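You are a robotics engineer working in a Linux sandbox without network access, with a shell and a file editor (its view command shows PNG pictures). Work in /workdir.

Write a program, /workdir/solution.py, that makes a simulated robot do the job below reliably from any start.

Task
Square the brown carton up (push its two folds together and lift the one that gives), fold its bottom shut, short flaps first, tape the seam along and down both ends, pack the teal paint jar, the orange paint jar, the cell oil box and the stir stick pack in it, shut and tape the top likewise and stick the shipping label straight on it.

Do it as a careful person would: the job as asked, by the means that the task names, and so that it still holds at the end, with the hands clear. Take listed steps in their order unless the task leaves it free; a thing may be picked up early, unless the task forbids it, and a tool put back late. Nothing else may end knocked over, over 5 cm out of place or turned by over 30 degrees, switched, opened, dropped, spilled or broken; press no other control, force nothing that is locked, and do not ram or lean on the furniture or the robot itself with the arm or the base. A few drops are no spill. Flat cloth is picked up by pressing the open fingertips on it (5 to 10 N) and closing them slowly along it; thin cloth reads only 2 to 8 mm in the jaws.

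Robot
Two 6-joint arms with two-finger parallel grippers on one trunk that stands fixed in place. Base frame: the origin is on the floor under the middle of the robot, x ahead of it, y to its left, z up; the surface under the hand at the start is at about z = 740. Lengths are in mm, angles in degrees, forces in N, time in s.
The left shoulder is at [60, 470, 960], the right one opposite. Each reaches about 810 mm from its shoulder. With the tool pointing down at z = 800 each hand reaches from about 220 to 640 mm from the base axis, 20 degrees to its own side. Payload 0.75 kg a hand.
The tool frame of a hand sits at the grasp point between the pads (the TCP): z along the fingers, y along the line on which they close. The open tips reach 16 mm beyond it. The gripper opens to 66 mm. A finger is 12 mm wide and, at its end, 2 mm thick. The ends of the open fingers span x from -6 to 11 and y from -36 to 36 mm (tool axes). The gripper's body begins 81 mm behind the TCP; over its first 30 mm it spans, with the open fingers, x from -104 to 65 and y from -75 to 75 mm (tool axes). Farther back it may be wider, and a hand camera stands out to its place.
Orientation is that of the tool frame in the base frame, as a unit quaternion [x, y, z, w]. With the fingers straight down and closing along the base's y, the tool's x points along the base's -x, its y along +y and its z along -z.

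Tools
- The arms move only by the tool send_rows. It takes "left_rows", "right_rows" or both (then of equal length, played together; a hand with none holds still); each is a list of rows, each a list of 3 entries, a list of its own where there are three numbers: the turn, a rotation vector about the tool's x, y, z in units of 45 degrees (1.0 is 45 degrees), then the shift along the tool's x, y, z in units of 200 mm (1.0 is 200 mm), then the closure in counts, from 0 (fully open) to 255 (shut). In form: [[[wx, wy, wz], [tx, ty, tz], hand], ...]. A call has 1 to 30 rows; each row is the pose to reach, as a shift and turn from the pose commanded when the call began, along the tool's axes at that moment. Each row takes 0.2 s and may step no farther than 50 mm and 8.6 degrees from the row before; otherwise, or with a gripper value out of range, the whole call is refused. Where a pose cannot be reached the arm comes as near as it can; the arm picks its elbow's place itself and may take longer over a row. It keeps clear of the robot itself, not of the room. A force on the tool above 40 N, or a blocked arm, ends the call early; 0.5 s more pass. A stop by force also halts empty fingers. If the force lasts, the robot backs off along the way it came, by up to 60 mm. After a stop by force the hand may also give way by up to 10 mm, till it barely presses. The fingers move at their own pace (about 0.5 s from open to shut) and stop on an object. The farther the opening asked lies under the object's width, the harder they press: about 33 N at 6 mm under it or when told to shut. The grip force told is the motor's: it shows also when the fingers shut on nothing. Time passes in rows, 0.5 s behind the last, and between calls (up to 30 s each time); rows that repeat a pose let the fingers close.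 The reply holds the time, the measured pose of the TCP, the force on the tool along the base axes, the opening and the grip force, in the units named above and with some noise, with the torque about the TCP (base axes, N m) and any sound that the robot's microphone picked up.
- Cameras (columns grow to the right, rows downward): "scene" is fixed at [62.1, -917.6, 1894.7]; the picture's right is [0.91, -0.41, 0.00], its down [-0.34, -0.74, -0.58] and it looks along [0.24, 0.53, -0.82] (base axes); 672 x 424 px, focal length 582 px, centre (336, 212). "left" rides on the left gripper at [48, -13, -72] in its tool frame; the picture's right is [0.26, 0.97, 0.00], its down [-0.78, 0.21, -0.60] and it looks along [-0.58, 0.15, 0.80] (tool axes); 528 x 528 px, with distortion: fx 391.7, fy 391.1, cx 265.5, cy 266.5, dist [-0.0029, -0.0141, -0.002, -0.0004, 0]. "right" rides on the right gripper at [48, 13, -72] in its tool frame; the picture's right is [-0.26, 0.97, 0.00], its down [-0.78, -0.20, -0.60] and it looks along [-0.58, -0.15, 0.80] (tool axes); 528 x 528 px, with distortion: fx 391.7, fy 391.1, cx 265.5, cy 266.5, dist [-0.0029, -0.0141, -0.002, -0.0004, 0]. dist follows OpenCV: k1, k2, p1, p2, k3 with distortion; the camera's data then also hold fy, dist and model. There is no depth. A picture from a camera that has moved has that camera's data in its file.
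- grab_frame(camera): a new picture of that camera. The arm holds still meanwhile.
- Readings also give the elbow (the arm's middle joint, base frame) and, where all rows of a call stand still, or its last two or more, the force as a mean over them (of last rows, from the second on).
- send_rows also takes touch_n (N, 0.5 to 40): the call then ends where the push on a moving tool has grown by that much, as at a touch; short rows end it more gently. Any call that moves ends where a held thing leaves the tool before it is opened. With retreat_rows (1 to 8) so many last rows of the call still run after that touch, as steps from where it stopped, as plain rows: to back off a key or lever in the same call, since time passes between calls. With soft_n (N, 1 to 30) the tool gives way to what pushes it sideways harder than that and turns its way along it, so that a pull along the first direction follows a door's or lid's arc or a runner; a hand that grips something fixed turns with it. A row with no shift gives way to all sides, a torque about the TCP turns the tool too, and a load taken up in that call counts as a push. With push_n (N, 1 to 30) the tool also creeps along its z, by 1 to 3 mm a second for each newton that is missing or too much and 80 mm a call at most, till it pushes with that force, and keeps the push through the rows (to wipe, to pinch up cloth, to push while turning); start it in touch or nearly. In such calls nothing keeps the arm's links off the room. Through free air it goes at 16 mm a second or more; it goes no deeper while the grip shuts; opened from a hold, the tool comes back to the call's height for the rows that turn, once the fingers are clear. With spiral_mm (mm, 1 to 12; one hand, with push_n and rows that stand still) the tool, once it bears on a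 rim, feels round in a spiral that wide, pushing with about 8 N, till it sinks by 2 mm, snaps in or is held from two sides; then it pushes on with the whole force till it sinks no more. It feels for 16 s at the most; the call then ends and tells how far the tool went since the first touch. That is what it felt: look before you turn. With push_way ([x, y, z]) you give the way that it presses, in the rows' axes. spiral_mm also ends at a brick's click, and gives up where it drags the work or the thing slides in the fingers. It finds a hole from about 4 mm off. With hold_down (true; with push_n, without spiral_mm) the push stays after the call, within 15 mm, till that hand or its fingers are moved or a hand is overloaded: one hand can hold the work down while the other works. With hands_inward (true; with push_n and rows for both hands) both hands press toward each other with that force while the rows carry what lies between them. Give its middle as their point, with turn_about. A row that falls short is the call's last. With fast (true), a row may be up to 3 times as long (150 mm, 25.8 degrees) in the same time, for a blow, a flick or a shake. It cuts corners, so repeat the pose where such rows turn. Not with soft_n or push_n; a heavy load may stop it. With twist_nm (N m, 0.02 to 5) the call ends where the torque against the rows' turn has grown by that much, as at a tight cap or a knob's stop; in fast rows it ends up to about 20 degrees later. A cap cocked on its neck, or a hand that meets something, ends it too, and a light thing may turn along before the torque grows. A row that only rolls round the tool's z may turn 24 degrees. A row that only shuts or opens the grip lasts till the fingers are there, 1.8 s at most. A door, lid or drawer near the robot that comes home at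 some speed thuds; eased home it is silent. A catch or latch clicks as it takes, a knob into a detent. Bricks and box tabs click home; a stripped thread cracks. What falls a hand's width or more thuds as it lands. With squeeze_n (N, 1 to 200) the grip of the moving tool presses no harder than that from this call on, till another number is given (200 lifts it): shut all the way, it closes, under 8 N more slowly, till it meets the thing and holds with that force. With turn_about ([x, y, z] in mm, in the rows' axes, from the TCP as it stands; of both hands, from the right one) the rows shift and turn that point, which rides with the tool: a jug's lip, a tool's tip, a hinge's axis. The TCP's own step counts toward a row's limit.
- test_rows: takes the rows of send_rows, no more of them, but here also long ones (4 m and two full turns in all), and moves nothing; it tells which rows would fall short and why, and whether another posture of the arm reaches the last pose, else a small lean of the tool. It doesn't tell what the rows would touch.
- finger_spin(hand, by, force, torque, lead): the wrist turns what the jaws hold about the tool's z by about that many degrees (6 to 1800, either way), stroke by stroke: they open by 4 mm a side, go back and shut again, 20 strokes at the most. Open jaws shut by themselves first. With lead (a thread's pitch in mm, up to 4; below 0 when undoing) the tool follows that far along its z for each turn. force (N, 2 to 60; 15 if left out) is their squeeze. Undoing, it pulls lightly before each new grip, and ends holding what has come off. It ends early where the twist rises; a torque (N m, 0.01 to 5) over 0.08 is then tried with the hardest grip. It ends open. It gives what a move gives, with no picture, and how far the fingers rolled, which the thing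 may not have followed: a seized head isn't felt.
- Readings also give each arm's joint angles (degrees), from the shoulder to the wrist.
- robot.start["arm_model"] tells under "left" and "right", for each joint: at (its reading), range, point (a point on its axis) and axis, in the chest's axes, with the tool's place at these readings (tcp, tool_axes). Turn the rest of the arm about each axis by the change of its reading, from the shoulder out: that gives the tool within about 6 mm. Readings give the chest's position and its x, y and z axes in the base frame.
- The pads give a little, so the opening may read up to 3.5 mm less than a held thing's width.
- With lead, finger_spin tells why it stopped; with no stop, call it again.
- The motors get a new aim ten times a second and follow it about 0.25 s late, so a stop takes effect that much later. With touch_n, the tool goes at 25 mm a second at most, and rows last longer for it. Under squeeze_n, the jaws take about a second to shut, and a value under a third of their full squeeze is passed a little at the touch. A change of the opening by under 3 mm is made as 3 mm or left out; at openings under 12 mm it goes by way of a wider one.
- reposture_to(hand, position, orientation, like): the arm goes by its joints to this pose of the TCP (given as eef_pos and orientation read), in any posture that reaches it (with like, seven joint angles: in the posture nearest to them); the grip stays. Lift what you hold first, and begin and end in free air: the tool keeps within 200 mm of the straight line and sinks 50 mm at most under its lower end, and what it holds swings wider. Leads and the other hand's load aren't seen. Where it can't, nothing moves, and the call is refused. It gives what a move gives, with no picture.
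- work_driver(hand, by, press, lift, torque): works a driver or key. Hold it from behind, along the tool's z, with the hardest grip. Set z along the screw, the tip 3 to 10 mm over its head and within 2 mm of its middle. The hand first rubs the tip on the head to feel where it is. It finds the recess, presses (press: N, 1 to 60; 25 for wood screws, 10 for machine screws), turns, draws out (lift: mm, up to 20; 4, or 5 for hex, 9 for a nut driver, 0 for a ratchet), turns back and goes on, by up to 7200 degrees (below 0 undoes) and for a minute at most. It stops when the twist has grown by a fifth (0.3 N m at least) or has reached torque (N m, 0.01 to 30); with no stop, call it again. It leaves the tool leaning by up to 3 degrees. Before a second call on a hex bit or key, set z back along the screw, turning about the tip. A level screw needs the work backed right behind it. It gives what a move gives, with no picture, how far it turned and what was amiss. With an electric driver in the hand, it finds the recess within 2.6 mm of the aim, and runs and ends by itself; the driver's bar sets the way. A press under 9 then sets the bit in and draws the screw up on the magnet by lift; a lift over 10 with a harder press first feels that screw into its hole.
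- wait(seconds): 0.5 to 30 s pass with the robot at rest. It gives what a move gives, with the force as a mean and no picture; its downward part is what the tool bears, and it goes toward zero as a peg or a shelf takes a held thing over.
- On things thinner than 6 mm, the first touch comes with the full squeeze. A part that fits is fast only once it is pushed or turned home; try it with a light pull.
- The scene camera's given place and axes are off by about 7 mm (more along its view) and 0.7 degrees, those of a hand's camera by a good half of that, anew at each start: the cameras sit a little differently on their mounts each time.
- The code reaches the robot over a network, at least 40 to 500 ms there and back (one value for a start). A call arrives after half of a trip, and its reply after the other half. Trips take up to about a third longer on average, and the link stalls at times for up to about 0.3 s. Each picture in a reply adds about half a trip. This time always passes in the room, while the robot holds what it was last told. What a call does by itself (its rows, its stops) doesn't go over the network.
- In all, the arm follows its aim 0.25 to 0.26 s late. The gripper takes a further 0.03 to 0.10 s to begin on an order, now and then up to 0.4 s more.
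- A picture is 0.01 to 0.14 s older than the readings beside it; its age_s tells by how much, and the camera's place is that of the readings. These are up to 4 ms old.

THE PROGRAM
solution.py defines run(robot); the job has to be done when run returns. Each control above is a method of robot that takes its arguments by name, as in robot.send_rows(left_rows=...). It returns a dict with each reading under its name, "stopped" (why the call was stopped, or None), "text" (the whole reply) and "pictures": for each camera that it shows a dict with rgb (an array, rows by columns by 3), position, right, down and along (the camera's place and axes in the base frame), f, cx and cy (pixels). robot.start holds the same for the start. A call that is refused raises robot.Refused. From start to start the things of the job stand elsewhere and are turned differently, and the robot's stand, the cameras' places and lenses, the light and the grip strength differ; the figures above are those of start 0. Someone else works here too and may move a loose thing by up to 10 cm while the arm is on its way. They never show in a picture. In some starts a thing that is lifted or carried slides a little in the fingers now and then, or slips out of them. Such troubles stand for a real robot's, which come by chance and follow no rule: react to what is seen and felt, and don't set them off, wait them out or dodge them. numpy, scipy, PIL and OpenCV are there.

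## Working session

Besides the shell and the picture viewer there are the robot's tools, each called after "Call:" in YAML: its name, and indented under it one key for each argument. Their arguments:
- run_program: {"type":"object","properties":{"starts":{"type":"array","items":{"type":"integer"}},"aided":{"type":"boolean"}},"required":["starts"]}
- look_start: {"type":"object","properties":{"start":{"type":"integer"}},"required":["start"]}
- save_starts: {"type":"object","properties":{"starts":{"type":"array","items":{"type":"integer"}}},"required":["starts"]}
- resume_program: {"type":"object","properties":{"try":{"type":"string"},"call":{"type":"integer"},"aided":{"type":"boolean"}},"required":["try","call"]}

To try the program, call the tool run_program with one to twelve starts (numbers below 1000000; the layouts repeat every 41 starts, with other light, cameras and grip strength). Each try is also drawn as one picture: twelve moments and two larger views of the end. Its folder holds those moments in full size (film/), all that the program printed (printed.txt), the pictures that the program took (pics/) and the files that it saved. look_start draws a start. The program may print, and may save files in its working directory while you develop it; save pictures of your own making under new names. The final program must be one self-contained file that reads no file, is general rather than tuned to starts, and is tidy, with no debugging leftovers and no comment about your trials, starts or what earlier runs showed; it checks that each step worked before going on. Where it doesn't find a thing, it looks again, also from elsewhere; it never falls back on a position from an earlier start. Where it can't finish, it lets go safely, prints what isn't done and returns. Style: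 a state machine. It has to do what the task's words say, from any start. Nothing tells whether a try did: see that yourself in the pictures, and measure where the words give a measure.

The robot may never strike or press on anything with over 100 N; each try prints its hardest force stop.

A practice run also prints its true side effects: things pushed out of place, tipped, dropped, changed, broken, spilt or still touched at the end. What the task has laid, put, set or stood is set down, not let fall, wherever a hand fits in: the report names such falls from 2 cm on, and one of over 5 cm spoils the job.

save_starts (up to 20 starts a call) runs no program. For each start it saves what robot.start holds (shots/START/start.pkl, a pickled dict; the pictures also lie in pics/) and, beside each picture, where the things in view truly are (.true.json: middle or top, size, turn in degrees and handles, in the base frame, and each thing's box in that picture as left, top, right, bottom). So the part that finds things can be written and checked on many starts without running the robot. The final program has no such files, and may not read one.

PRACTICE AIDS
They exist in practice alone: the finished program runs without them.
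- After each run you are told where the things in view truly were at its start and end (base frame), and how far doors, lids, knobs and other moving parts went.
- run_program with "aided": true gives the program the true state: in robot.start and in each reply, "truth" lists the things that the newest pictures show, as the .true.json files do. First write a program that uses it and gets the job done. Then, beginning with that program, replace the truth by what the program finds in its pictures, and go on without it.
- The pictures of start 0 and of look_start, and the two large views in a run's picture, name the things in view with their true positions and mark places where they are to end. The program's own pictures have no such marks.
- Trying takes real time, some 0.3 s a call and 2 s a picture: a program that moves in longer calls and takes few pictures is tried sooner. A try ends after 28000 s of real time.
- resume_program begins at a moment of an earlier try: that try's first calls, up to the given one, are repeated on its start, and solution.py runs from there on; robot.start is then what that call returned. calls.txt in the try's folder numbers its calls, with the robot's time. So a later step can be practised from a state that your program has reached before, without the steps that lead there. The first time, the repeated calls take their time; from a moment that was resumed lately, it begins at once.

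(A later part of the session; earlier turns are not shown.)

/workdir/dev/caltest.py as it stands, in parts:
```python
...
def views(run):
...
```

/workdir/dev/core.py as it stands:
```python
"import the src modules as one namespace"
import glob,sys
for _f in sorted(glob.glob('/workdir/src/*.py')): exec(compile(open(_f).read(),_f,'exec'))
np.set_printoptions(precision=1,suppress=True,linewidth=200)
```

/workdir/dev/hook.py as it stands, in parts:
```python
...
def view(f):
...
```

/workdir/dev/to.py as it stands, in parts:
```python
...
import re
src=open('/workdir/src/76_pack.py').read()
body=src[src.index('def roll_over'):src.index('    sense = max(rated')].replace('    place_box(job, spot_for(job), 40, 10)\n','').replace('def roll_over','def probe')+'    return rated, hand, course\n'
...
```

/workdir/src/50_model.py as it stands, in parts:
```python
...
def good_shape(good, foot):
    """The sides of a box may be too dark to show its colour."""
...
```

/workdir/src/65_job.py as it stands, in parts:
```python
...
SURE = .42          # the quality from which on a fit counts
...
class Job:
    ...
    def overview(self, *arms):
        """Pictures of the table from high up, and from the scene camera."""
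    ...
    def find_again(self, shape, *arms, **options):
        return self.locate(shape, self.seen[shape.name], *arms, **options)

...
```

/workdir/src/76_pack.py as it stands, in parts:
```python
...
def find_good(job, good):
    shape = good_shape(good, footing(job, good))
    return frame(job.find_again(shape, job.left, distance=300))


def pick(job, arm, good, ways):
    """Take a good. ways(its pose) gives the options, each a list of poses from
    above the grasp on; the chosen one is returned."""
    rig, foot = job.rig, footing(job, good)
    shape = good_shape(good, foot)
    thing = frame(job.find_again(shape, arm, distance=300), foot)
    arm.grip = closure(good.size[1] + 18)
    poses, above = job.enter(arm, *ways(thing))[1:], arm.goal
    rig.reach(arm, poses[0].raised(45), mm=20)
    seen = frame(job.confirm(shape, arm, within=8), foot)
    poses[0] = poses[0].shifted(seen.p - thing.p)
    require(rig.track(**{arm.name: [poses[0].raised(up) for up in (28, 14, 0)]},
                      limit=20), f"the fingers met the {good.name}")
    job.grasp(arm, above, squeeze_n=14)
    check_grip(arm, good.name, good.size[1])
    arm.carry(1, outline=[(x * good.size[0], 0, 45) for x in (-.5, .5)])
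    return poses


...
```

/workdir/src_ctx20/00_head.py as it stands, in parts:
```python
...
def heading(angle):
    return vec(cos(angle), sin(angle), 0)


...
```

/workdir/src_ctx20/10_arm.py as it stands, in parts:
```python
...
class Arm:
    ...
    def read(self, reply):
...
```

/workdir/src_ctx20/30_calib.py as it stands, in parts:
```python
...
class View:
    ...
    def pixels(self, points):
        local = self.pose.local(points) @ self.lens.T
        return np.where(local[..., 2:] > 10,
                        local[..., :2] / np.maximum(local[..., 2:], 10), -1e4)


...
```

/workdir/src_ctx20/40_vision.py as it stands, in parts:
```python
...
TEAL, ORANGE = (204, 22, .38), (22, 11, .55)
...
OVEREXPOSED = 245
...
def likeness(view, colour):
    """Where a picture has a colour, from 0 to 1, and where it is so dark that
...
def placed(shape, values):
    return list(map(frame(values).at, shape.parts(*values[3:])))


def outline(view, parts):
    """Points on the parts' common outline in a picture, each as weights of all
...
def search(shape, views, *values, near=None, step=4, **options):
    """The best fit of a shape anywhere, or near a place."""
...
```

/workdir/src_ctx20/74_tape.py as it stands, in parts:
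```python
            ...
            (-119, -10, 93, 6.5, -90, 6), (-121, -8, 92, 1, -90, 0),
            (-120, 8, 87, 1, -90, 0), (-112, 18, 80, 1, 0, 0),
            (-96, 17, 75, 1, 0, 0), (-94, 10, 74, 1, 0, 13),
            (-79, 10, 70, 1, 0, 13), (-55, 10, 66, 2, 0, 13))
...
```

```bash
cd /workdir; sed -n 1,88p src/10_arm.py; sed -n 131,220p src/10_arm.py; sed -n 40,100p src/20_rig.py
```

```text
# ---------------------------------------------------------------- the arms

OPEN, SHUT = 0, 255
JOINT_LOW = vec(-172, -100, 5, -172, -102, -172)
JOINT_HIGH = vec(172, 68, 175, 172, 123, 172)
COMPLIANCE = vec(.8, .127, .155, .88, .38, 2.9)     # degrees per N m of load
OWN_SAG = vec(0, .18, .08, .6, .4, .2)              # per N m of own weight
FRICTION = vec(.08, .33, .36, .17, .18, .2)         # degrees of dead band
GEAR_FRICTION = vec(0, .06, .02, 0, 0, 0)           # more per N m
UPPER_ARM, FOREARM, HAND, CRANK = 305.94, 300.0, 199.9, 11.31
TOOL_AXES = aim(0, 0)
PLATFORM = Block(Pose(np.zeros(3), np.eye(3)), vec(195, 999, 833))  # robot's stand


def closure(gap):
    """The gripper value for an opening in mm."""
    return int(np.clip(255 * (1 - gap / 66), OPEN, SHUT))


class Arm:
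    """One arm. Its joint angles and poses are true ones: read plus offset."""

    def __init__(self, name):
        self.name = name
        self.side = 1 if name == "right" else -1
        self.shoulder = vec(60, -470 * self.side, 960)
        self.bias = np.zeros(6)         # lead learnt from the last errors
        self.push = np.zeros(3)         # force that the hand is to exert
        self.lean = np.zeros(6)         # the way each joint last turned
        self.grip = OPEN
        self.sent = None                # the command that rows start from
        self.goal = None                # joint angles aimed at
        self.obstacles = [PLATFORM]
        self.correct(np.zeros(18))
        self.carry()

    def correct(self, errors):
        """Allow for six errors each of its stand, joints and camera mount."""
        self.errors, self.offset = errors, errors[6:12]
        self.stand = displacement(errors)

    def carry(self, weight=0.0, centre=(0, 0, 0), outline=()):
        """Note what is held; its centre and outline are in the tool's axes."""
        self.load, self.held = (weight, centre), list(outline)
        self.pusher = np.zeros(3)       # the point that exerts the push

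    def read(self, reply):
        name = self.name
        raw = np.delete(reply[name + "_joint angles"], 2)
        self.told = self.stand.then(Pose(
            reply[name + "_eef_pos"],
            Rotation.from_quat(reply[name + "_orientation"]).as_matrix()))
        self.q = self.nearby(raw, self.told) + self.offset
        self.pose = self.forward(self.q)
        self.force = vec(*reply[name + "_ft_force"])
        self.gap = reply[name + "_finger_gap"]

    def nearby(self, q, pose):
        """Joint angles next to q that put the tool at the pose."""
        here, jacobian = self.forward(q), self.jacobian(q)
        miss = np.r_[np.degrees(pose.p - here.p) / 1000,
                     rotvec(pose.R @ here.R.T)]
        return q + np.linalg.solve(
            jacobian.T @ jacobian + 1e-3 * np.eye(6), jacobian.T @ miss)

    def links(self, q):
        """The joints' axes, a point on each, and the tool's pose."""
        shoulder = self.stand.at(self.shoulder)
        waist = self.stand.R @ rot_z(self.side * q[0])
        elbow = shoulder + waist @ rot_y(q[1]) @ vec(60, 0, 300)
        forearm = waist @ rot_y(q[1] + q[2] - 90)
        wrist = elbow + FOREARM * forearm[:, 0]
        rolled = forearm @ rot_x(self.side * q[3])
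        hand = rolled @ rot_y(q[4]) @ rot_x(self.side * q[5])
        axes = np.array([self.side * waist[:, 2], waist[:, 1], waist[:, 1],
                         self.side * forearm[:, 0], rolled[:, 1],
                         self.side * hand[:, 0]])
        points = np.array([shoulder] * 2 + [elbow] + [wrist] * 3)
        return axes, points, Pose(wrist + HAND * hand[:, 0], hand @ TOOL_AXES)

    def forward(self, q):
        return self.links(q)[2]

    def jacobian(self, q, point=None):
        """Shift (m) of a point on the tool and its turn, per joint radian."""
        axes, points, tool = self.links(q)
        lever = ((tool.p if point is None else point) - points) / 1000
        return np.c_[np.cross(axes, lever), axes].T
    def command(self, q):
        """The pose to ask for so that the arm rests at q and pushes so."""
        axes, points, tool = self.links(q)
        elbow, wrist = points[2:4]

        def torque(weight, centre):
            return np.cross(centre - points, -weight * UP / 1000).dot(
                axes.T).diagonal()

        upper = torque(7.8, (self.shoulder + 3 * elbow) / 4)
        lower = torque(7.2, .4 * elbow + .6 * wrist)
        own = (upper * (np.arange(6) < 2) + lower * (np.arange(6) < 3)
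               + torque(7, tool.at((-8, 0, -113))))
        held = torque(self.load[0], tool.at(self.load[1]))
        friction = FRICTION + GEAR_FRICTION * np.abs(own + held)
        pushing = self.push @ self.jacobian(q, tool.at(self.pusher))[:3]
        return self.forward(
            q - self.offset + self.bias + friction * self.lean - OWN_SAG * own
            + COMPLIANCE * (pushing - held))

    @property
    def target(self):
        return self.forward(self.goal)

    @property
    def tips(self):
        return self.pose.at((0, 0, 16))

    @property
    def lag(self):
        """How far the fingertips are from their aim."""
        return norm(self.tips - self.target.at((0, 0, 16)))


def spread(waypoints, mm, deg):
    """Poses in small steps along lists of waypoints that are run together."""
    rows = []
    for i in range(max(map(len, waypoints)) - 1):
        legs = [(w[min(i, len(w) - 1)], w[min(i + 1, len(w) - 1)])
                for w in waypoints]
        length = max(np.max(np.divide(a.apart(b), (mm, deg))) for a, b in legs)
        steps = max(1, int(np.ceil(length - 1e-6)))
        rows += [[a.toward(b, k / steps) for a, b in legs]
                 for k in range(1, steps + 1)]
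    return [list(path) for path in zip(*rows)]


def eased(start, path):
    """The joint path with shorter steps at both of its ends."""
    before = path[-2] if len(path) > 1 else start
    first = [start + .4 * (path[0] - start)] if len(path) > 1 else []
    last = [before + share * (path[-1] - before) for share in (.55, .85, 1)]
    return first + path[:-1] + last


        except self.robot.Refused as refusal:
            raise Stopped(refusal) from None

    def wait(self):
        self.call("wait", seconds=.5)

    def reposture(self, arm, q):
        """Command a posture absolutely. False if the robot refuses."""
        command = arm.command(q)
        place, axes = arm.stand.inverse().then(command)
        try:
            self.call("reposture_to", hand=arm.name, position=place.tolist(),
                      orientation=Rotation.from_matrix(axes).as_quat().tolist(),
                      like=np.insert(q - arm.offset, 2, 0).tolist())
        except Stopped:
            return False
        arm.goal, arm.sent = q, command
        return True

    def anchor(self, arm):
        """Aim at where the arm is, with no lead, so that rows start from there."""
        arm.bias, arm.lean = np.zeros((2, 6))
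        arm.goal, arm.push = arm.q, np.zeros(3)
        if not self.reposture(arm, arm.q):
            arm.sent = arm.told

    def play(self, paths, push=None, relax=False, **options):
        """Run joint paths of equal length, {arm: [angles]}, together.

        push, {arm: force}, is built up on the way; relax lets former pushes
        and the learnt lead die away.
        """
        commands = []
        for arm, path in paths.items():
            poses, bias, before = [arm.sent], arm.bias, arm.push
            after = (push or {}).get(arm, before * (not relax))
            for k, q in enumerate(path, 1):
                share = k / len(path)
                arm.lean = np.clip(arm.lean + (q - arm.goal) / .1, -1, 1)
                arm.bias = bias * (1 - share * relax)
                arm.push = before + share * (after - before)
                arm.goal = q
                poses.append(arm.command(q))
            commands.append(poses)
        commands = spread(commands, 48, 8.3)
        for first in range(0, len(commands[0]), 30):
            rows = {}
            for arm, poses in zip(paths, commands):
                poses = poses[first:first + 30]
                steps = [arm.sent.inverse().then(pose) for pose in poses]
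                rows[arm.name + "_rows"] = [
                    [(rotvec(s.R) / 45).tolist(), (s.p / 200).tolist(),
                     arm.grip] for s in steps]
                arm.sent = poses[-1]
            reply = self.call("send_rows", **rows, **options)
            if reply["stopped"] or "out of reach" in reply["text"]:
                for arm in self.arms:
                    self.anchor(arm)
                raise (Stopped(reply["stopped"]) if reply["stopped"]
                       else FellShort("a pose was out of reach"))
```

```bash
cd /workdir; cat > /tmp/gs.py <<'E'
import re,glob,numpy as np
A=np.array([[-.766,.643,0],[.643,.766,0],[0,0,1]])
for d in sorted(glob.glob('runs/157_*')+glob.glob('runs/149_*')+glob.glob('runs/142_*')+glob.glob('runs/141_*')):
    L=open(d+'/log.txt').read().split('\n'); sp=re.search(r'spot \[(\d+)','\n'.join(L))[1]
    E={}
    for l in L:
        m=re.match(r'#(\d+) r \[.*?\] e\[(.*?)\] F\[(.*?)\]',l)
        if m: E[int(m[1])]=(A@np.array(m[2].split(),float),A@np.array(m[3].split(),float))
    out=[]
    for l in L:
        m=re.match(r'   sight (\d+).*? roller \[(.*?)\] true  roller\[(.*?)\]',l)
        if m: dd=np.array(m[3].split(),float)-np.array(m[2].split(),float)
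        m=re.match(r'   gun (\d+)  roller\[(-\d+)',l)
        if m:
            n=int(m[1]); out.append('d(%d,%d) '%(dd[0],dd[2])+' '.join('%d,%d/%d'%(round(E[k][0][0]),E[k][0][2],E[k][1][0]) for k in (n-4,n-3,n-2)))
    print(d[5:8],d[14:],sp,' | '.join(out))
E
python /tmp/gs.py
```

```text
141 144 354 d(0,0) -1,0/-2 1,0/0 0,3/0 | d(-1,0) 0,1/-2 -1,0/-1 -1,1/0
141 148 360 d(1,-2) -1,1/-3 -1,1/-2 -1,5/-1 | d(1,0) -2,0/-3 -1,0/-1 -1,1/0
141 151 405 d(2,-2) 0,-1/-2 0,0/-2 -1,5/-1 | d(0,-2) 0,0/-3 0,1/-2 -1,3/0
141 152 408 d(-3,-1) -1,0/-4 1,-1/-2 -1,2/0 | d(-3,0) -2,0/-4 -1,1/-3 -1,0/-1
141 153 415 d(-2,-1) 1,0/-6 -2,4/-5 1,2/-2 | d(-2,0) -1,-1/-4 0,-1/-2 -1,0/-2
141 154 350 d(-3,-3) -2,1/-3 0,0/-2 -1,5/-1 | d(-1,-1) -1,0/-2 0,0/-2 -1,1/0
141 155 354 d(-2,-2) -2,-2/-3 -1,-2/0 -1,5/0 | d(-2,-2) -2,0/-2 0,0/-3 -1,1/-1
141 156 350 d(-3,-3) -1,-1/-3 -1,1/-1 -1,4/0 | d(-3,-1) -1,0/-3 -2,1/0 -1,0/0
141 157 354 d(-1,-2) -1,0/-3 0,1/-2 -1,5/-1 | d(0,-1) -1,0/-3 -1,0/-1 -1,2/-1
141 158 351 d(0,-4) -1,-1/-3 0,0/-1 0,6/0 | d(-1,-1) -1,-1/-3 0,0/-1 -1,1/0
141 159 354 d(0,-3) -1,-1/-1 -1,0/0 -1,5/0 | d(1,0) -1,1/-3 1,1/0 -1,1/0
141 160 360 d(-3,-3) -1,1/-3 1,1/-1 -1,6/0 | d(-1,-2) -1,0/-4 0,0/0 -1,2/-2
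142 162 360 d(2,-2) -2,1/-3 -1,1/-1 -1,5/0 | d(1,-2) 0,0/-2 -1,1/-1 -1,2/0
142 163 351 d(0,-2) -1,-1/-3 -1,0/0 -1,5/0 | d(-2,-2) -1,0/-3 1,0/0 -1,2/-1
142 164 357 d(-2,-3) -2,0/-3 -1,4/-1 -1,12/0 | d(-2,-2) -1,0/-3 -1,0/-1 -1,1/0
142 165 351 d(-1,-1) -1,0/-3 -1,0/-1 -1,5/-2 | d(-1,0) -1,1/-3 -1,1/-2 -1,2/-1
142 166 350 d(-3,-1) 1,-2/-2 0,1/-1 -1,3/0 | d(0,0) -1,0/-3 0,-1/-1 -1,1/0
142 167 408 d(1,-4) -1,-1/-3 -1,0/-3 -1,6/-2 | d(1,-1) 0,1/-3 -1,-1/-2 0,3/-2
142 168 405 d(-2,-3) 1,1/-4 0,0/-2 0,5/-2 | d(-3,-4) 0,-1/-4 0,1/-3 0,3/-2
142 169 357 d(-2,-2) -1,0/-2 1,0/0 0,5/0 | d(0,0) 0,1/-3 2,1/0 1,1/0
142 170 351 d(-4,-3) -1,0/-3 0,1/0 0,5/-1 | d(-2,-2) -2,1/-3 -2,1/-1 -1,3/1
142 171 357 d(1,-3) -1,-1/-3 0,0/-2 -1,4/-1 | d(0,-3) -1,1/-3 -1,2/-2 -1,1/0
142 172 351 d(0,-3) 1,0/-3 -1,1/0 -1,5/-1 | d(-1,-2) -1,1/-3 0,1/-1 -1,1/0
142 173 354 d(-4,-3) -3,-1/-3 -1,0/-1 0,4/0 | d(-3,0) -1,0/-3 -2,1/0 -1,0/-1
149 239 351 d(-2,-3) -1,2/-3 -2,1/-2 0,6/-1 | d(-4,-1) -2,0/-3 -1,2/0 1,2/-1
149 240 351 d(-2,-3) -3,0/-3 0,1/-2 -1,5/0 | d(-2,-4) -2,1/-3 -1,1/-2 -1,4/-1
149 241 354 d(3,-1) -1,0/-2 -1,0/-1 0,4/-1 | d(1,-2) -1,0/-2 0,1/0 -1,2/-1
149 242 360 d(-1,-3) -1,0/-3 -1,0/-1 -1,4/-1 | d(0,0) -1,-1/-3 -1,0/0 -1,1/0
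149 243 408 d(-3,-1) 0,0/-5 0,0/-3 0,3/-1 | d(1,-1) -1,-1/-6 0,0/-3 -1,2/-3
149 244 360 d(1,-3) -1,1/-2 -1,2/-3 -1,5/-1 | d(0,-1) -3,1/-3 -2,1/-1 -3,2/-1
149 245 351 d(-1,-3) -2,0/-3 1,0/0 -1,4/0 | d(0,-2) -2,-1/-3 0,-1/0 -1,2/-1
149 251 360 d(-1,-2) -1,-1/-3 0,1/-1 -1,4/-1 | d(0,1) -1,-1/-3 -1,0/-2 0,0/-2
149 263 354 d(-1,-1) -2,-2/-3 -1,0/0 -1,5/-1 | d(0,-1) -1,-1/-3 -1,0/-2 -1,2/0
149 270 354 d(1,-1) -2,0/-3 -2,2/-2 -1,4/0
149 273 354 d(0,-3) -1,-1/-2 -1,-1/-2 -1,5/0 | d(0,-1) -1,-2/-2 0,0/-1 -2,1/-1
149 320 350 d(-2,-1) -2,0/-3 -1,0/-1 -1,4/-1 | d(-3,0) -1,-1/0 -1,-1/0 -3,3/0 | d(-3,0) -1,-1/-2 0,0/-1 -1,0/0
157 354 350 d(-3,-3) 0,0/-3 0,0/-1 0,5/-1
157 358 415 d(-4,-3) 0,1/-5 -6,2/-4 -4,5/-2
157 389 399 d(-2,-2) -1,0/-4 -1,-1/-1 -1,5/-1
157 397 402 d(-2,-2) -1,0/-3 -1,1/-3 1,4/-2
```

```bash
cd /workdir; d=runs/157_start358; grep -v '^#' $d/log.txt | sed -n '/== pack teal/,/== pack stir/p' | cut -c1-130; sed -n 80,160p src/65_job.py; ls $d/L8[6-8]*.png $d/L100*.png $d/L78*.png | xargs -n1 basename | tr '\n' ' '
```

```text
== pack teal jar @746
  loc #751 teal p q62 [514 197 1] d[-1 -1 0] 
  loc #756 carton q71 [406 -221 93 1 1 4]  W88 B:90,-,-,90
  placed False [1 -1 0] -1.7
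  loc #759 teal p q62 [514 197 1] d[-1 0 0] 
  con #763 teal p q67 [513 196 9] d[-2 -1 0] 
  loc #781 teal p q63 [397 -13 4] d[-2 0 0] 
  con #784 teal p q9
! TROUBLE 784 pack teal jar: the teal paint jar seems to have moved ['76:225', '76:188', '76:113', '65:117']
    [('teal', '[218 94]', 740.0, 0, -96)] W88
== pack teal jar @789
  loc #792 teal p q58,57 [488 -1 4] d[-2 -1 0] 
  loc #797 carton q70 [407 -221 93 1 0 5]  W88 B:90,-,-,90
  placed False [2 -1 0] -1.6
  loc #800 teal p q55,55 [487 0 3] d[-3 0 0] 
  con #804 teal p q89 [487 0 -1] d[-3 0 0] 
  loc #821 teal p q66 [397 -13 3] d[-2 0 0] 
  con #824 teal p q91 [397 -14 12] d[-2 0 0] 
    [('teal', '[-10 43]', 742.0, 6, -41)] W88 B:-,90,-,90
== pack orange jar @840
  loc #844 orange q71 [505 97 -4] d[-3 0 0] 
  loc #849 carton q71 [406 -221 93 1 1 5] d[-1 -1 0] W88 B:90,-,-,90
  placed False [1 -1 0] -1.6
  loc #852 orange q70 [505 97 -4] d[-2 0 0] 
  con #856 orange q81 [506 96 -5] d[-2 -1 0] 
  loc #882 orange q40,40,25,27,29,0,25
! TROUBLE 882 pack orange jar: the orange paint jar is not to be seen ['76:225', '76:188', '76:109', '65:105']
    [('teal', '[-10 43]', 742.0, 6, -41), ('oran', '[209 3]', 740.0, 0, -96)] W88 B:-,90,-,-
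== pack orange jar @884
  loc #887 orange q42,42,23 [395 -12 4] d[-4 2 0] 
  loc #892 carton q72 [406 -220 94 1 0 4]  W88 B:90,-,-,90
  placed False [1 0 0] -1.4
  loc #895 orange q43,43,25 [395 -12 3] d[-4 2 0] 
  con #899 orange q71 [396 -14 8] d[-3 0 0] 
  loc #925 orange q30,31,23,27,28,0,14
! TROUBLE 925 pack orange jar: the orange paint jar is not to be seen ['76:225', '76:188', '76:109', '65:105']
    [('teal', '[-10 43]', 742.0, 6, -41), ('oran', '[210 1]', 740.0, 0, -97)] W88 B:-,90,-,-
== pack orange jar @927
  loc #930 orange q43,43,25 [393 -11 4] d[-3 2 0] 
  loc #935 carton q71 [406 -220 93 1 0 4]  W88 B:90,-,-,90
  placed False [1 0 0] -1.5
  loc #938 orange q42,42,24 [392 -11 4] d[-4 2 0] 
  con #942 orange q70 [393 -13 10] d[-2 0 0] 
  loc #968 orange q40,38,26,29,31,24,0
! TROUBLE 968 pack orange jar: the orange paint jar is not to be seen ['76:225', '76:188', '76:109', '65:105']
    [('teal', '[-10 43]', 742.0, 6, -41), ('oran', '[211 1]', 740.0, 0, -98)] W88 B:-,90,-,-
== pack orange jar @970
  loc #973 orange q43,42,23 [393 -10 4] d[-4 2 0] 
  loc #978 carton q71 [406 -220 93 1 0 4]  W88 B:90,-,-,90
  placed False [1 0 0] -1.5
  loc #981 orange q44,44,23 [393 -10 3] d[-4 2 0] 
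  con #985 orange q71 [395 -12 3] d[-2 0 0] 
  loc #1003 orange q45,48 [392 -12 4] d[-3 0 0] 
  con #1007 orange q91 [393 -12 8] d[-2 0 0] 
    [('teal', '[-10 43]', 742.0, 6, -41), ('oran', '[-11 -29]', 743.0, 5, 79)] W88 B:-,90,-,90
== pack cell oil @1023
  loc #1027 cell o q85 [415 219 175] d[-1 0 -1] 
  loc #1032 carton q70 [407 -221 93 1 1 5] d[0 -2 0] W88 B:90,-,-,90
  placed True [2 -1 0] -1.6
  loc #1035 cell o q85 [415 219 175] d[-1 0 -1] 
  con #1038 cell o q91 [415 219 176] d[-1 0 0] 
  loc #1056 cell o q83 [399 -13 4] d[-1 1 0] 
  con #1059 cell o q92 [398 -13 4] d[-1 0 0] 
    [('teal', '[-10 43]', 742.0, 6, -41), ('oran', '[-11 -29]', 743.0, 5, 80), ('cell', '[0 -33]', 785.0, 5, 96)] W88 B:-,90,90,90
== pack stir sticks @1076
            for waist in OVERVIEW[arm.name]:
                self.swing(arm, vec(waist, -17, 90, 0, 106, 0))
                views.append(self.rig.look(arm))
            self.park(arm)
        return views + [self.rig.look()]

    def locate(self, shape, guess, *arms, distance=430, others=()):
        """Find a thing near a guess or near others, and failing that anywhere."""
        middle = np.vstack(placed(shape, guess)).mean(0)
        arms = list(filter(None, arms))
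        views = [self.watch(arm, middle, distance) for arm in arms]
        views.append(self.rig.look())
        found = best_of(fit(shape, start, views) for start in (guess, *others))
        if found.quality < .6:
            found = best_of([
                found, search(shape, views, *guess[3:], near=guess, doubt=4)])
        if found.quality < SURE:
            views += self.overview(*arms)
            found = search(shape, views, *guess[3:], doubt=7)
        require(found.quality >= SURE, f"the {shape.name} is not to be seen")
        values = self.seen[shape.name] = found.values
        values[2] = guess[2] + wrap(values[2] - guess[2], shape.period)
        return values

    def find_again(self, shape, *arms, **options):
        return self.locate(shape, self.seen[shape.name], *arms, **options)

    def confirm(self, shape, *arms, within=12):
        """Make sure, without moving, that a thing is still where it was. A
        doubt that a proper look has already cleared does not count again."""
        values = self.seen[shape.name]
        found = fit(shape, values, [self.rig.look(arm) for arm in arms], 20, 99)
        if found.quality > .3 and norm((found.values - values)[:2]) < within:
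            return found.values
        if norm(values[:2] - self.doubted) < 5:
            return found.values if found.quality > .7 else values
        self.doubted = values[:2].copy()
        raise Trouble(f"the {shape.name} seems to have moved")

    def stands(self, box):
        self.box = box
        self.heaps = [(box.at(0, 0, FLAP * cos(min(self.flaps))), 135)]
        return box

    def find_box(self, *arms):
        """Look at the standing carton and return its long flaps' angles. As an
        open tube it may be askew; it is then taken as it will stand when
        squared up from its far wall."""
        box = self.box
        place = *box.centre[:2], box.seam, 0
        x, y, seam, skew, *flaps = self.locate(
            standing_tube(box.top, *self.flaps[2:]), place + self.flaps[:2],
            *arms or self.rig.arms,
            others=[place + ALL_DOWN[:2]] if self.flaps == SPRUNG else [])
        centre = vec(x, y, 0)
        if self.flaps == ALL_UP and box.top == ON_FLAPS:
            centre -= rot_z(seam) @ vec(sin(skew), cos(skew) - 1, 0) * SHORT / 2
        self.stands(Box(*centre[:2], seam, box.top))
        return flaps

    def confirm_box(self, *arms):
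        self.confirm(standing_tube(self.box.top, *self.flaps[2:]), *arms, None)


def survey(job):
    """Find all things, and choose where to work."""
    views = job.overview(job.left, job.right)

    def find(shape, *values, near=None):
        found = search(shape, views, *values, near=near)
        for arm, y in ((job.right, -600), (job.right, -250), (job.left, 50)):
            if found.quality < SURE:
                views.append(job.watch(arm, vec(470, y, TABLE), 430))
                job.park(arm)
                found = search(shape, views, *values, near=near)
        require(found.quality >= SURE, f"the {shape.name} is not to be seen")
        job.seen[shape.name] = found.values
        return found.values

    goods = [find(good_shape(good, BOARD_TOP)) for good in GOODS]
    job.board_home = find(BOARD, 0, near=(*np.median(goods, axis=0)[:2], goods[3][2]))
L1002_right.png L1003_scene.png L1007_right.png L100_scene.png L780_right.png L781_scene.png L784_right.png L873_right.png L874_scene.png L876_right.png L878_right.png L880_right.png L882_scene.png L886_left.png L887_scene.png L889_left.png 
```

```bash
cd /workdir; d=runs/157_start358; python dev/pm.py /tmp/a.png 3 0.9 $d/L873_right.png $d/L874_scene.png $d/L886_left.png; cat src/40_vision.py
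```

```text
# ---------------------------------------------------------------- seeing

# A colour is a hue, its tolerance, and the least saturation.
BROWN, TAPE, RED = (33, 14, .27), (32, 12, .58), (2, 12, .4)
TEAL, ORANGE = (204, 22, .38), (22, 11, .55)
PURPLE, YELLOW = (268, 30, .2), (53, 11, .35)
WHITE = None
OVEREXPOSED = 245

# parts(*values) gives the corners of convex parts, about the thing's middle on
# the table. It is found at x, y, yaw and these values, and looks the same when
# it is turned by its period. parts may take so many more values, which depend
# on the light and start from 0. Its play is how far x, y and yaw may be off.
Shape = namedtuple("Shape", "name colour period parts more play",
                   defaults=[0, (60, 60, 25)])
Fit = namedtuple("Fit", "quality values")


def grid(height, step):
    """Points over the part of the table that matters."""
    x, y = np.mgrid[160:780:step, -900:500:step]
    return np.stack([x, y, np.full(x.shape, TABLE + height)], -1)


def sample(image, pixels, outside=0):
    where = np.clip(pixels, -9, 9999).astype(np.float32)
    return cv2.remap(image, where.reshape(len(where), -1, 2), None,
                     cv2.INTER_LINEAR, borderValue=outside
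                     ).reshape(pixels.shape[:-1] + image.shape[2:])


def table_shown(view):
    """The colours that a picture has where the table is."""
    return sample(view.rgb, view.pixels(grid(0, 12)[12:39, 15:92])).reshape(-1, 3)


def table_colour(views):
    """The colour in which a camera shows the grey table."""
    colours = np.vstack([table_shown(view) for view in views]).astype(float)
    colours = colours[colours.min(1) > .5 * np.percentile(colours.min(1), 97)]
    blueness = colours[:, 2] / colours[:, 0]
    return np.median(colours[blueness >= np.percentile(blueness, 40)], axis=0)


@lru_cache(64)
def likeness(view, colour):
    """Where a picture has a colour, from 0 to 1, and where it is so dark that
    it may show the robot."""
    rgb = np.minimum(view.rgb / view.grey, OVEREXPOSED / view.grey.max())
    hue, saturation, value = cv2.split(cv2.cvtColor(
        cv2.GaussianBlur(rgb.astype(np.float32), (0, 0), .9), cv2.COLOR_RGB2HSV))
    if colour is WHITE:
        like = np.clip(1.1 * value * (1 - saturation) - .55, 0, 1)
        return (cv2.morphologyEx(like, cv2.MORPH_CLOSE, np.ones((7, 7))),
                (value < .15).astype(np.float32))
    like = (np.clip(.5 + (colour[1] - np.abs(wrap(hue - colour[0]))) / 6, 0, 1)
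            * np.clip(.5 + (saturation - colour[2]) / .18, 0, 1)
            * np.clip(value * saturation / .04 - 1.5, 0, 1))
    return like, ((value < .42) & (like < .5)).astype(np.float32)


def frame(values, height=0):
    """The axes of a thing at x, y and yaw, so high above the table."""
    return Pose(vec(*values[:2], TABLE + height), rot_z(values[2]))


def placed(shape, values):
    return list(map(frame(values).at, shape.parts(*values[3:])))


def outline(view, parts):
    """Points on the parts' common outline in a picture, each as weights of all
    their corners, and the outward normals there."""
    corners = view.pixels(np.vstack(parts))
    size = view.rgb.shape[1::-1]
    basis = np.eye(len(corners))
    weights, normals, hulls = [], [], []
    for own in np.split(np.arange(len(corners)),
                        np.cumsum([len(part) for part in parts])[:-1]):
        ring = own[cv2.convexHull(corners[own].astype(np.float32),
                                  returnPoints=False).ravel()]
        sides = corners[np.roll(ring, -1)] - corners[ring]
        lengths = norm(sides, axis=1) + 1e-9
        outward = sides[:, ::-1] * (1, -1) / lengths[:, None]
        side, share = np.divmod(np.interp(
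            np.arange(2, min(lengths.sum(), 6000), 5),
            np.r_[0, lengths.cumsum()], np.arange(len(ring) + 1)), 1)
        side = side.astype(int)
        weights.append(basis[ring[side]] * (1 - share[:, None])
                       + basis[np.roll(ring, -1)[side]] * share[:, None])
        normals.append(outward[side])
        hulls.append((outward, (outward * corners[ring]).sum(1)))
    weights, normals = np.vstack(weights), np.vstack(normals)
    beside = weights @ corners + 4 * normals
    keep = ((beside > 4) & (beside + 5 < size)).all(1) & (corners.min() > -1e4)
    for outward, offsets in hulls:
        keep &= (beside @ outward.T > offsets).any(1)
    return weights[keep], normals[keep]


def edges(view, shape, values, reach):
    """For the points of a shape's outline that are not hidden: how far out its
    colour ends within reach (NaN if not), in mm; that distance's rates of
    change with the values; and the pixels per mm."""
    parts = placed(shape, values)
    weights, normals = outline(view, parts)
    if not len(weights):
        return np.zeros((0, len(values) + 2))
    points = weights @ np.vstack(parts)
    pixels = view.pixels(points)
    zoom = view.lens[0, 0] / view.pose.local(points)[:, 2]
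    rates = np.transpose([
        ((view.pixels(weights @ np.vstack(placed(shape, values + step)))
          - pixels) * normals).sum(1) / zoom / .1
        for step in .1 * np.eye(len(values))])
    far = int(min(reach * zoom.max(), 90)) + 2
    like, dark = (sample(image, pixels[:, None] + normals[:, None]
                         * np.arange(-far - 4, far + 5)[:, None], outside)
                  for image, outside in zip(likeness(view, shape.colour), (0, 1)))
    fall = (like[:, 2:-6] - like[:, 6:-2]) * (dark[:, 8:] < .5)
    offsets = np.arange(-far, far + 1) / zoom[:, None]
    rated = fall * (fall > .3) * (1 - (offsets / (reach + 2 / zoom[:, None])) ** 2)
    near = np.abs(np.arange(2 * far + 1) - rated.argmax(1)[:, None]) <= 3
    mass = np.maximum(fall, 0) ** 2 * near + 1e-12
    found = np.where(rated.max(1) > 0, (mass * offsets).sum(1) / mass.sum(1),
                     np.nan)
    return np.c_[found, rates, zoom][dark[:, [far, far + 8]].max(1) < .5]


def fit(shape, guess, views, reach=30, doubt=2.5):
    """Fit a shape's outline to pictures. The quality is the share of the
    outline that then lies on an edge; 0 if its place stays in more doubt."""
    values = start = vec(*guess, *[0] * shape.more)
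    prior = vec(*shape.play, *[5] * (len(values) - 3)) ** -2
    for span in np.geomspace(reach, 3, 7):
        table = np.vstack([edges(view, shape, values, span) for view in views])
        seen = table[~np.isnan(table[:, 0])]
        found, rates, zoom = seen[:, 0], seen[:, 1:-1], seen[:, -1]
        step = np.zeros(len(values))
        for scale in (span, span / 2, span / 3):
            weight = .3 / (1 + zoom ** -2) / (
                1 + ((found - rates @ step) / scale) ** 2) ** 2
            normal = rates.T * weight @ rates + np.diag(prior)
            step = np.linalg.solve(normal, rates.T * weight @ found
                                   - prior * (values - start))
        values = values + step
    sure = np.linalg.inv(normal).diagonal()[:2].max() < doubt ** 2
    return Fit(sure * np.sum(np.abs(found - rates @ step) < 2 + 1 / zoom)
               / (len(table) + 8), values[:len(guess)])


def best_of(fits):
    return max(fits, key=lambda found: found.quality)


def from_above(views, colour, places):
    """How much the pictures agree that places have a colour."""
    total, count = np.zeros((2,) + places.shape[:-1], np.float32)
    for view in views:
        like, dark = likeness(view, colour)
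        pixels = view.pixels(places)
        total += sample(like, pixels)
        count += 1 - sample(dark, pixels, 1)
    return total / np.maximum(count, 1)


def search(shape, views, *values, near=None, step=4, **options):
    """The best fit of a shape anywhere, or near a place."""
    height = np.vstack(shape.parts(*values))[:, 2].max()
    places = grid(height, step)
    plan = from_above(views, shape.colour, places)
    half = int(norm(np.vstack(shape.parts(*values))[:, :2], axis=1).max()
               / step) + 5
    yaws, scores = np.arange(0, shape.period, 8), []
    for yaw in yaws:
        mask = np.zeros((2 * half + 1,) * 2, np.float32)
        for part in placed(shape, (0, 0, yaw, *values)):
            cv2.fillConvexPoly(mask, cv2.convexHull(
                np.rint(part[:, 1::-1] / step + half).astype(np.int32)), 1)
        rim = cv2.dilate(mask, np.ones((9, 9))) - mask
        scores.append(cv2.filter2D(plan, -1, mask / mask.sum() - rim / rim.sum(),
                                   borderType=cv2.BORDER_CONSTANT))
    if near is not None:
        scores = (np.array(scores) * (norm(places[..., :2] - near[:2], axis=-1) < 150)
                  - .2 * (abs(wrap(yaws - near[2], shape.period)) > 45)[:, None, None])
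    best = np.max(scores, 0)
    fits = []
    for _ in range(5):
        cell = np.unravel_index(best.argmax(), best.shape)
        guess = *places[cell][:2], yaws[np.argmax(scores, 0)[cell]], *values
        if best[cell] > .15:
            found = fit(shape, guess, views, max(20, height / 5), **options)
            fits.append((found.quality + best[cell], found))
        best[norm(places - places[cell], axis=-1) < 40] = 0
    return max(fits, key=lambda entry: entry[0], default=(0, Fit(0, None)))[1]


def table_edge(views):
    """The x at which the table begins: it is brighter than the floor."""
    places = grid(0, 3)[12:62, 100:350]
    light = np.max([sample((view.rgb / view.grey).max(2), view.pixels(places))
                    for view in views], 0)
    rise = np.median(light[3:] - light[:-3], axis=1)
    return places[rise.argmax() + 2, 0, 0]


def slits(views, flat, along):
    """How dark a line across the flat carton's flaps is, so far along it."""
    s, w = np.meshgrid(along + np.arange(-8, 9), np.r_[-120:-60:4, 60:120:4])
    points = frame(flat, 10).at(np.stack([s, w, 0 * s], -1))
    light = np.array([sample(view.rgb[:, :, 0], view.pixels(points))
                      for view in views], float)
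    beside = light[:, :, [0, -1]].min(2)
    return np.mean((beside > 60) * (beside - light.min(2)) / (beside + 1), 1).max()
```

View /tmp/a.png

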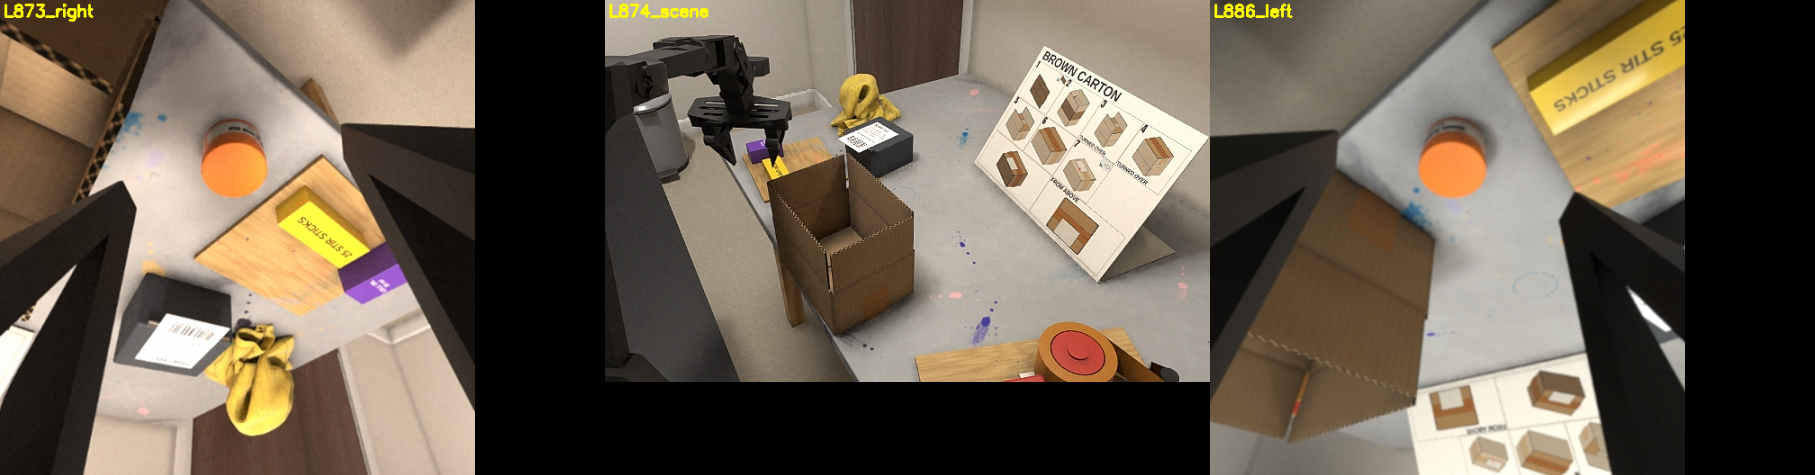

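```bash
cd /workdir/dev; cat > gq.py <<'E'
import os; os.environ['OMP_NUM_THREADS']='1'
from hook import *
import re,multiprocessing as mp
import hook
fit0=getattr(hook,'fit0',None) or fit
def one(d):
    out=[]; rng=np.random.default_rng(0)
    for l in open(d+'/log.txt'):
        m=re.match(r'  loc #(\d+) (teal p|orange|cell o|stir s) q(\d+)\S* \[(.*?)\]',l)
        if not m: continue
        n=int(m[1]); g=[g for g in GOODS if g.name.startswith(m[2])][0]; val=np.array(m[4].split(),float)
        f=glob.glob(f'{d}/L{n-1:03d}_*.png')
        if not f or int(m[3])<25: continue
        v=view(f[0]); 
        t=[t for t in v.truth if t['name']==g.name]
        if not t: continue
        sh=good_shape(g,8 if t[0]['foot_top_z'][0]>744 else 0)
        r=fit0(sh,val,[v])
        fp=0
        if g.name[0] in 'os':
          for k in range(6):
            w=fit0(sh,val+rng.uniform(50,110)*heading(rng.uniform(0,360)),[v])
            if norm((w.values-val)[:2])>15: fp=max(fp,w.quality)
        out.append((g.name,v.arm.name,int(m[3]),round(100*r.quality),round(norm((r.values-val)[:2]),1),round(100*fp)))
    return out
if __name__=='__main__':
    with mp.Pool(2) as p: R=sum(p.map(one,sorted(glob.glob('/workdir/runs/157_*')+glob.glob('/workdir/runs/149_*')+glob.glob('/workdir/runs/142_*'))),[])
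    for g in GOODS:
        for a in('left','right'):
            X=np.array([r[2:] for r in R if r[:2]==(g.name,a)])
            print(g.name,a,len(X),'all',np.sort(X[:,0])[:5],'hand',np.sort(X[:,1])[:5],'err',np.sort(X[:,2])[-2:],'fp',np.sort(X[:,3])[-4:])
E
time python gq.py
```

```text
teal paint jar left 92 all [51. 55. 56. 57. 58.] hand [61. 62. 62. 62. 62.] err [0.7 0.8] fp [0. 0. 0. 0.]
teal paint jar right 32 all [55. 60. 62. 63. 63.] hand [64. 68. 70. 72. 72.] err [0.7 0.7] fp [0. 0. 0. 0.]
orange paint jar left 95 all [42. 42. 43. 43. 43.] hand [58. 58. 58. 58. 60.] err [0.7 0.7] fp [43. 43. 44. 45.]
orange paint jar right 31 all [45. 55. 56. 59. 61.] hand [51. 63. 65. 66. 68.] err [0.6 0.6] fp [ 0. 27. 35. 36.]
cell oil box left 86 all [61. 65. 67. 68. 69.] hand [62. 73. 75. 78. 78.] err [0.7 0.9] fp [0. 0. 0. 0.]
cell oil box right 29 all [76. 77. 79. 79. 79.] hand [80. 87. 87. 87. 88.] err [0.6 0.6] fp [0. 0. 0. 0.]
stir stick pack left 81 all [65. 66. 66. 69. 69.] hand [71. 72. 73. 73. 73.] err [1.6 3.5] fp [56. 57. 58. 59.]
stir stick pack right 27 all [74. 81. 82. 83. 84.] hand [87. 88. 89. 90. 90.] err [0.5 0.6] fp [20. 27. 44. 51.]
real	0m18.704s
user	0m29.806s
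sys	0m1.044s
```

```bash
cd /workdir/dev; cat > gq2.py <<'E'
from hook import *
import hook
fit0=getattr(hook,'fit0',None) or fit
d='/workdir/runs/157_start358'
V=[view(f'{d}/L{n}_right.png') for n in (873,916,959,1002)]
sh=good_shape(GOODS[1],0); ims=[]
for v in V:
    r=fit0(sh,(393,-12,0),[v]); print(r)
    like,dark=likeness(v,ORANGE); c=v.pixels(vec(393,-12,765)).astype(int)
    im=v.rgb[:,:,::-1].copy(); parts=placed(sh,r.values); w,_=outline(v,parts)
    cut=lambda im:cv2.resize(im[c[1]-70:c[1]+70,c[0]-70:c[0]+70],None,fx=2.5,fy=2.5)
    lk=cv2.cvtColor((like*255).astype(np.uint8),cv2.COLOR_GRAY2BGR)
    for p in v.pixels(w@np.vstack(parts)): cv2.circle(lk,tuple(np.rint(p*8).astype(int)),4,(0,255,0),-1,shift=3)
    ims.append(np.vstack([cut(im),cut(lk)])); print(v.grey,v.rgb[c[1]+10,c[0]])
cv2.imwrite('/tmp/a.png',np.hstack(ims))
E
python gq2.py
```

```text
Fit(quality=np.float64(0.4307692307692308), values=array([395.6, -13.3,  -1.4]))
[223. 196. 167.] [253 152  67]
Fit(quality=np.float64(0.35384615384615387), values=array([405. ,  -4.1,  -1.3]))
[223. 196. 167.] [254 155  69]
Fit(quality=np.float64(0.4264705882352941), values=array([393.9, -11.3,   2.9]))
[223. 196. 167.] [254 149  64]
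Fit(quality=np.float64(0.49206349206349204), values=array([392.2, -11.8,  -3.9]))
[223. 196. 167.] [254 145  64]
```

View /tmp/a.png

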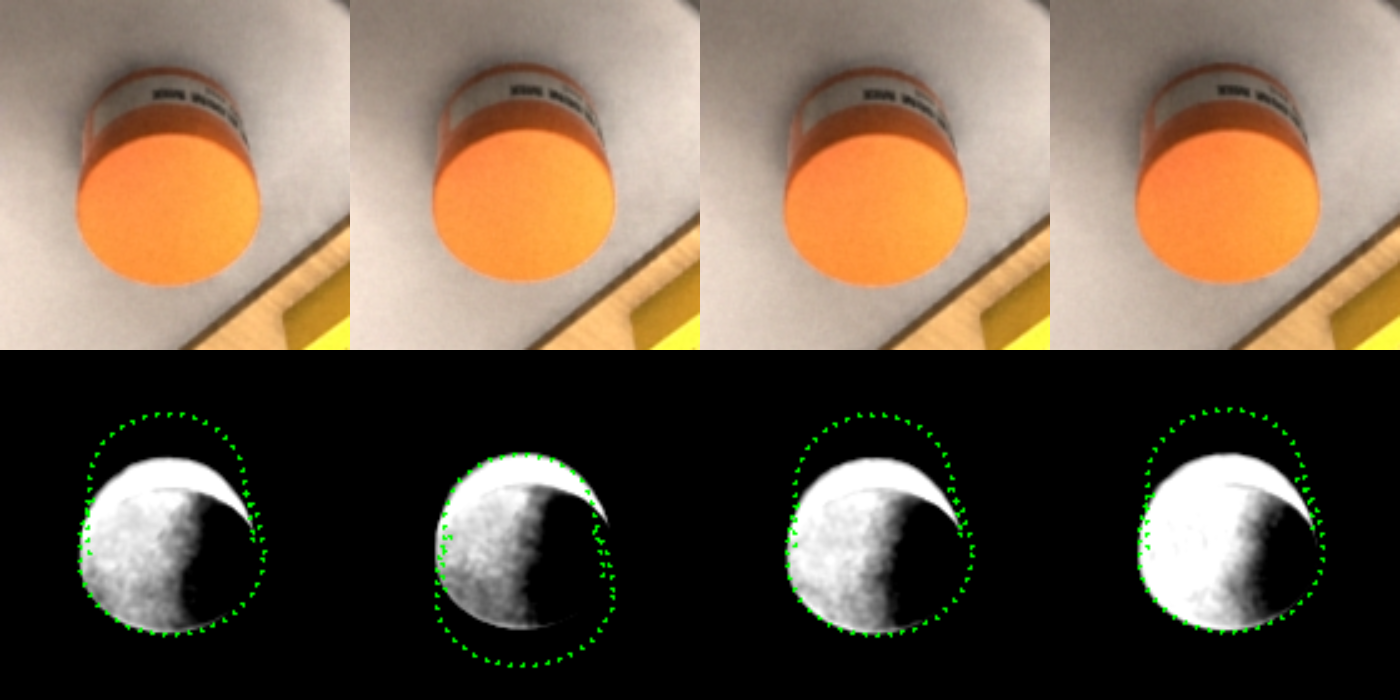

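```bash
cd /workdir; python - <<'E'
def sub(f,a,b):
    s=open(f).read(); assert s.count(a)==1,(f,a,s.count(a)); open(f,'w').write(s.replace(a,b))
sub('src/40_vision.py','''    like = (np.clip(.5 + (colour[1]''','''    if colour is ORANGE:    # it looks yellower where its red is overexposed
        hue = np.clip(colour[0], hue - 12 * (rgb[:, :, 0] == rgb.max()), hue)
    like = (np.clip(.5 + (colour[1]''')
sub('src/40_vision.py','''hue = np.clip(colour[0], hue - 12 * (rgb[:, :, 0] == rgb.max()), hue)''','''hue -= np.clip(hue - colour[0], 0, 12) * (view.rgb[:, :, 0] > OVEREXPOSED)''')
sub('src/74_tape.py','''            (-120, 8, 87, 1, -90, 0), (-112, 18, 80, 1, 0, 0),
            (-96, 17, 75, 1, 0, 0), (-94, 10, 74, 1, 0, 13),''','''            (-121, 10, 87, 1, -90, 0), (-113, 22, 80, 1, 0, 0),
            (-96, 21, 75, 1, 0, 0), (-93, 10, 74, 1, 0, 13),''')
E
cd dev; python gq2.py | grep Fit
python - <<'E'
s=open('gq.py').read()
s=s.replace("r=fit0(sh,val,[v])","r=fit0(sh,val,[v]); sc=glob.glob(f'{d}/L{n:03d}_scene.png'); V=[v,view(sc[0])]; ra=fit0(sh,val,V)")
s=s.replace("int(m[3]),round(100*r","round(100*ra.quality),round(100*r").replace("0,360)),[v])","0,360)),V)").replace("in 'os'","in 'ot'")
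open('gq.py','w').write(s)
E
python gq.py
```

```text
Fit(quality=np.float64(0.6615384615384615), values=array([395.3, -14.7,  -2.1]))
Fit(quality=np.float64(0.5846153846153846), values=array([392.5, -13.7,  -5.3]))
Fit(quality=np.float64(0.640625), values=array([393.8, -13. ,   5.8]))
Fit(quality=np.float64(0.6612903225806451), values=array([392.2, -13.1,  -0.5]))
teal paint jar left 92 all [51. 55. 56. 57. 59.] hand [61. 62. 62. 62. 62.] err [0.7 0.8] fp [41. 41. 41. 41.]
teal paint jar right 32 all [54. 62. 62. 62. 62.] hand [64. 68. 70. 72. 72.] err [0.7 0.7] fp [ 9. 14. 15. 15.]
orange paint jar left 95 all [41. 42. 43. 44. 44.] hand [56. 57. 58. 58. 58.] err [0.8 0.9] fp [35. 35. 35. 46.]
orange paint jar right 31 all [56. 58. 60. 62. 63.] hand [65. 66. 66. 66. 68.] err [1.  1.1] fp [ 0.  0. 10. 20.]
cell oil box left 86 all [57. 64. 68. 68. 69.] hand [62. 73. 75. 78. 78.] err [0.7 0.9] fp [0. 0. 0. 0.]
cell oil box right 29 all [76. 78. 79. 80. 80.] hand [80. 87. 87. 87. 88.] err [0.6 0.6] fp [0. 0. 0. 0.]
stir stick pack left 81 all [61. 65. 67. 69. 69.] hand [71. 72. 73. 73. 73.] err [1.6 3.5] fp [0. 0. 0. 0.]
stir stick pack right 27 all [75. 82. 83. 84. 85.] hand [87. 88. 89. 90. 90.] err [0.5 0.6] fp [0. 0. 0. 0.]
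```

```bash
cd /workdir; python - <<'E'
def sub(f,a,b):
    s=open(f).read(); assert s.count(a)==1,(f,a,s.count(a)); open(f,'w').write(s.replace(a,b))
sub('src/65_job.py','''distance=430, others=()):
        """Find a thing near a guess or near others, and failing that anywhere."""''','''distance=430, others=(), small=False):
        """Find a thing near a guess or near others, and failing that anywhere.
        The carton may hide a small one from the scene camera."""''')
sub('src/65_job.py','''        if found.quality < SURE:
            views += self.overview(*arms)''','''        if found.quality < SURE and small:
            quality, values = fit(shape, guess, views[:-1])
            found = Fit(quality * (quality > .5), values)
        if found.quality < SURE:
            views += self.overview(*arms)''')
sub('src/76_pack.py','job.find_again(shape, job.left, distance=300)','job.find_again(shape, job.left, distance=300, small=True)')
sub('src/76_pack.py','job.find_again(shape, arm, distance=300)','job.find_again(shape, arm, distance=300, small=True)')
E
awk 'length>88' src/*.py; cd dev; time python dry2.py 3 6 13 20 26 28 29 30 38 0 15 17 | cut -c1-200 | grep -c FAIL; cd ..; dev/build.sh final; python -m pyflakes solution.py 2>&1 | head -3; python -c "import solution"; wc -l solution.py; cp solution.py dev/final_158.py; rm -rf src_ctx21; cp -r src src_ctx21
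```

```text
0
  2606  13554 108538 solution.py
python3.13: No module named pyflakes
2606 solution.py
real	0m41.448s
user	1m19.653s
sys	0m0.197s
```

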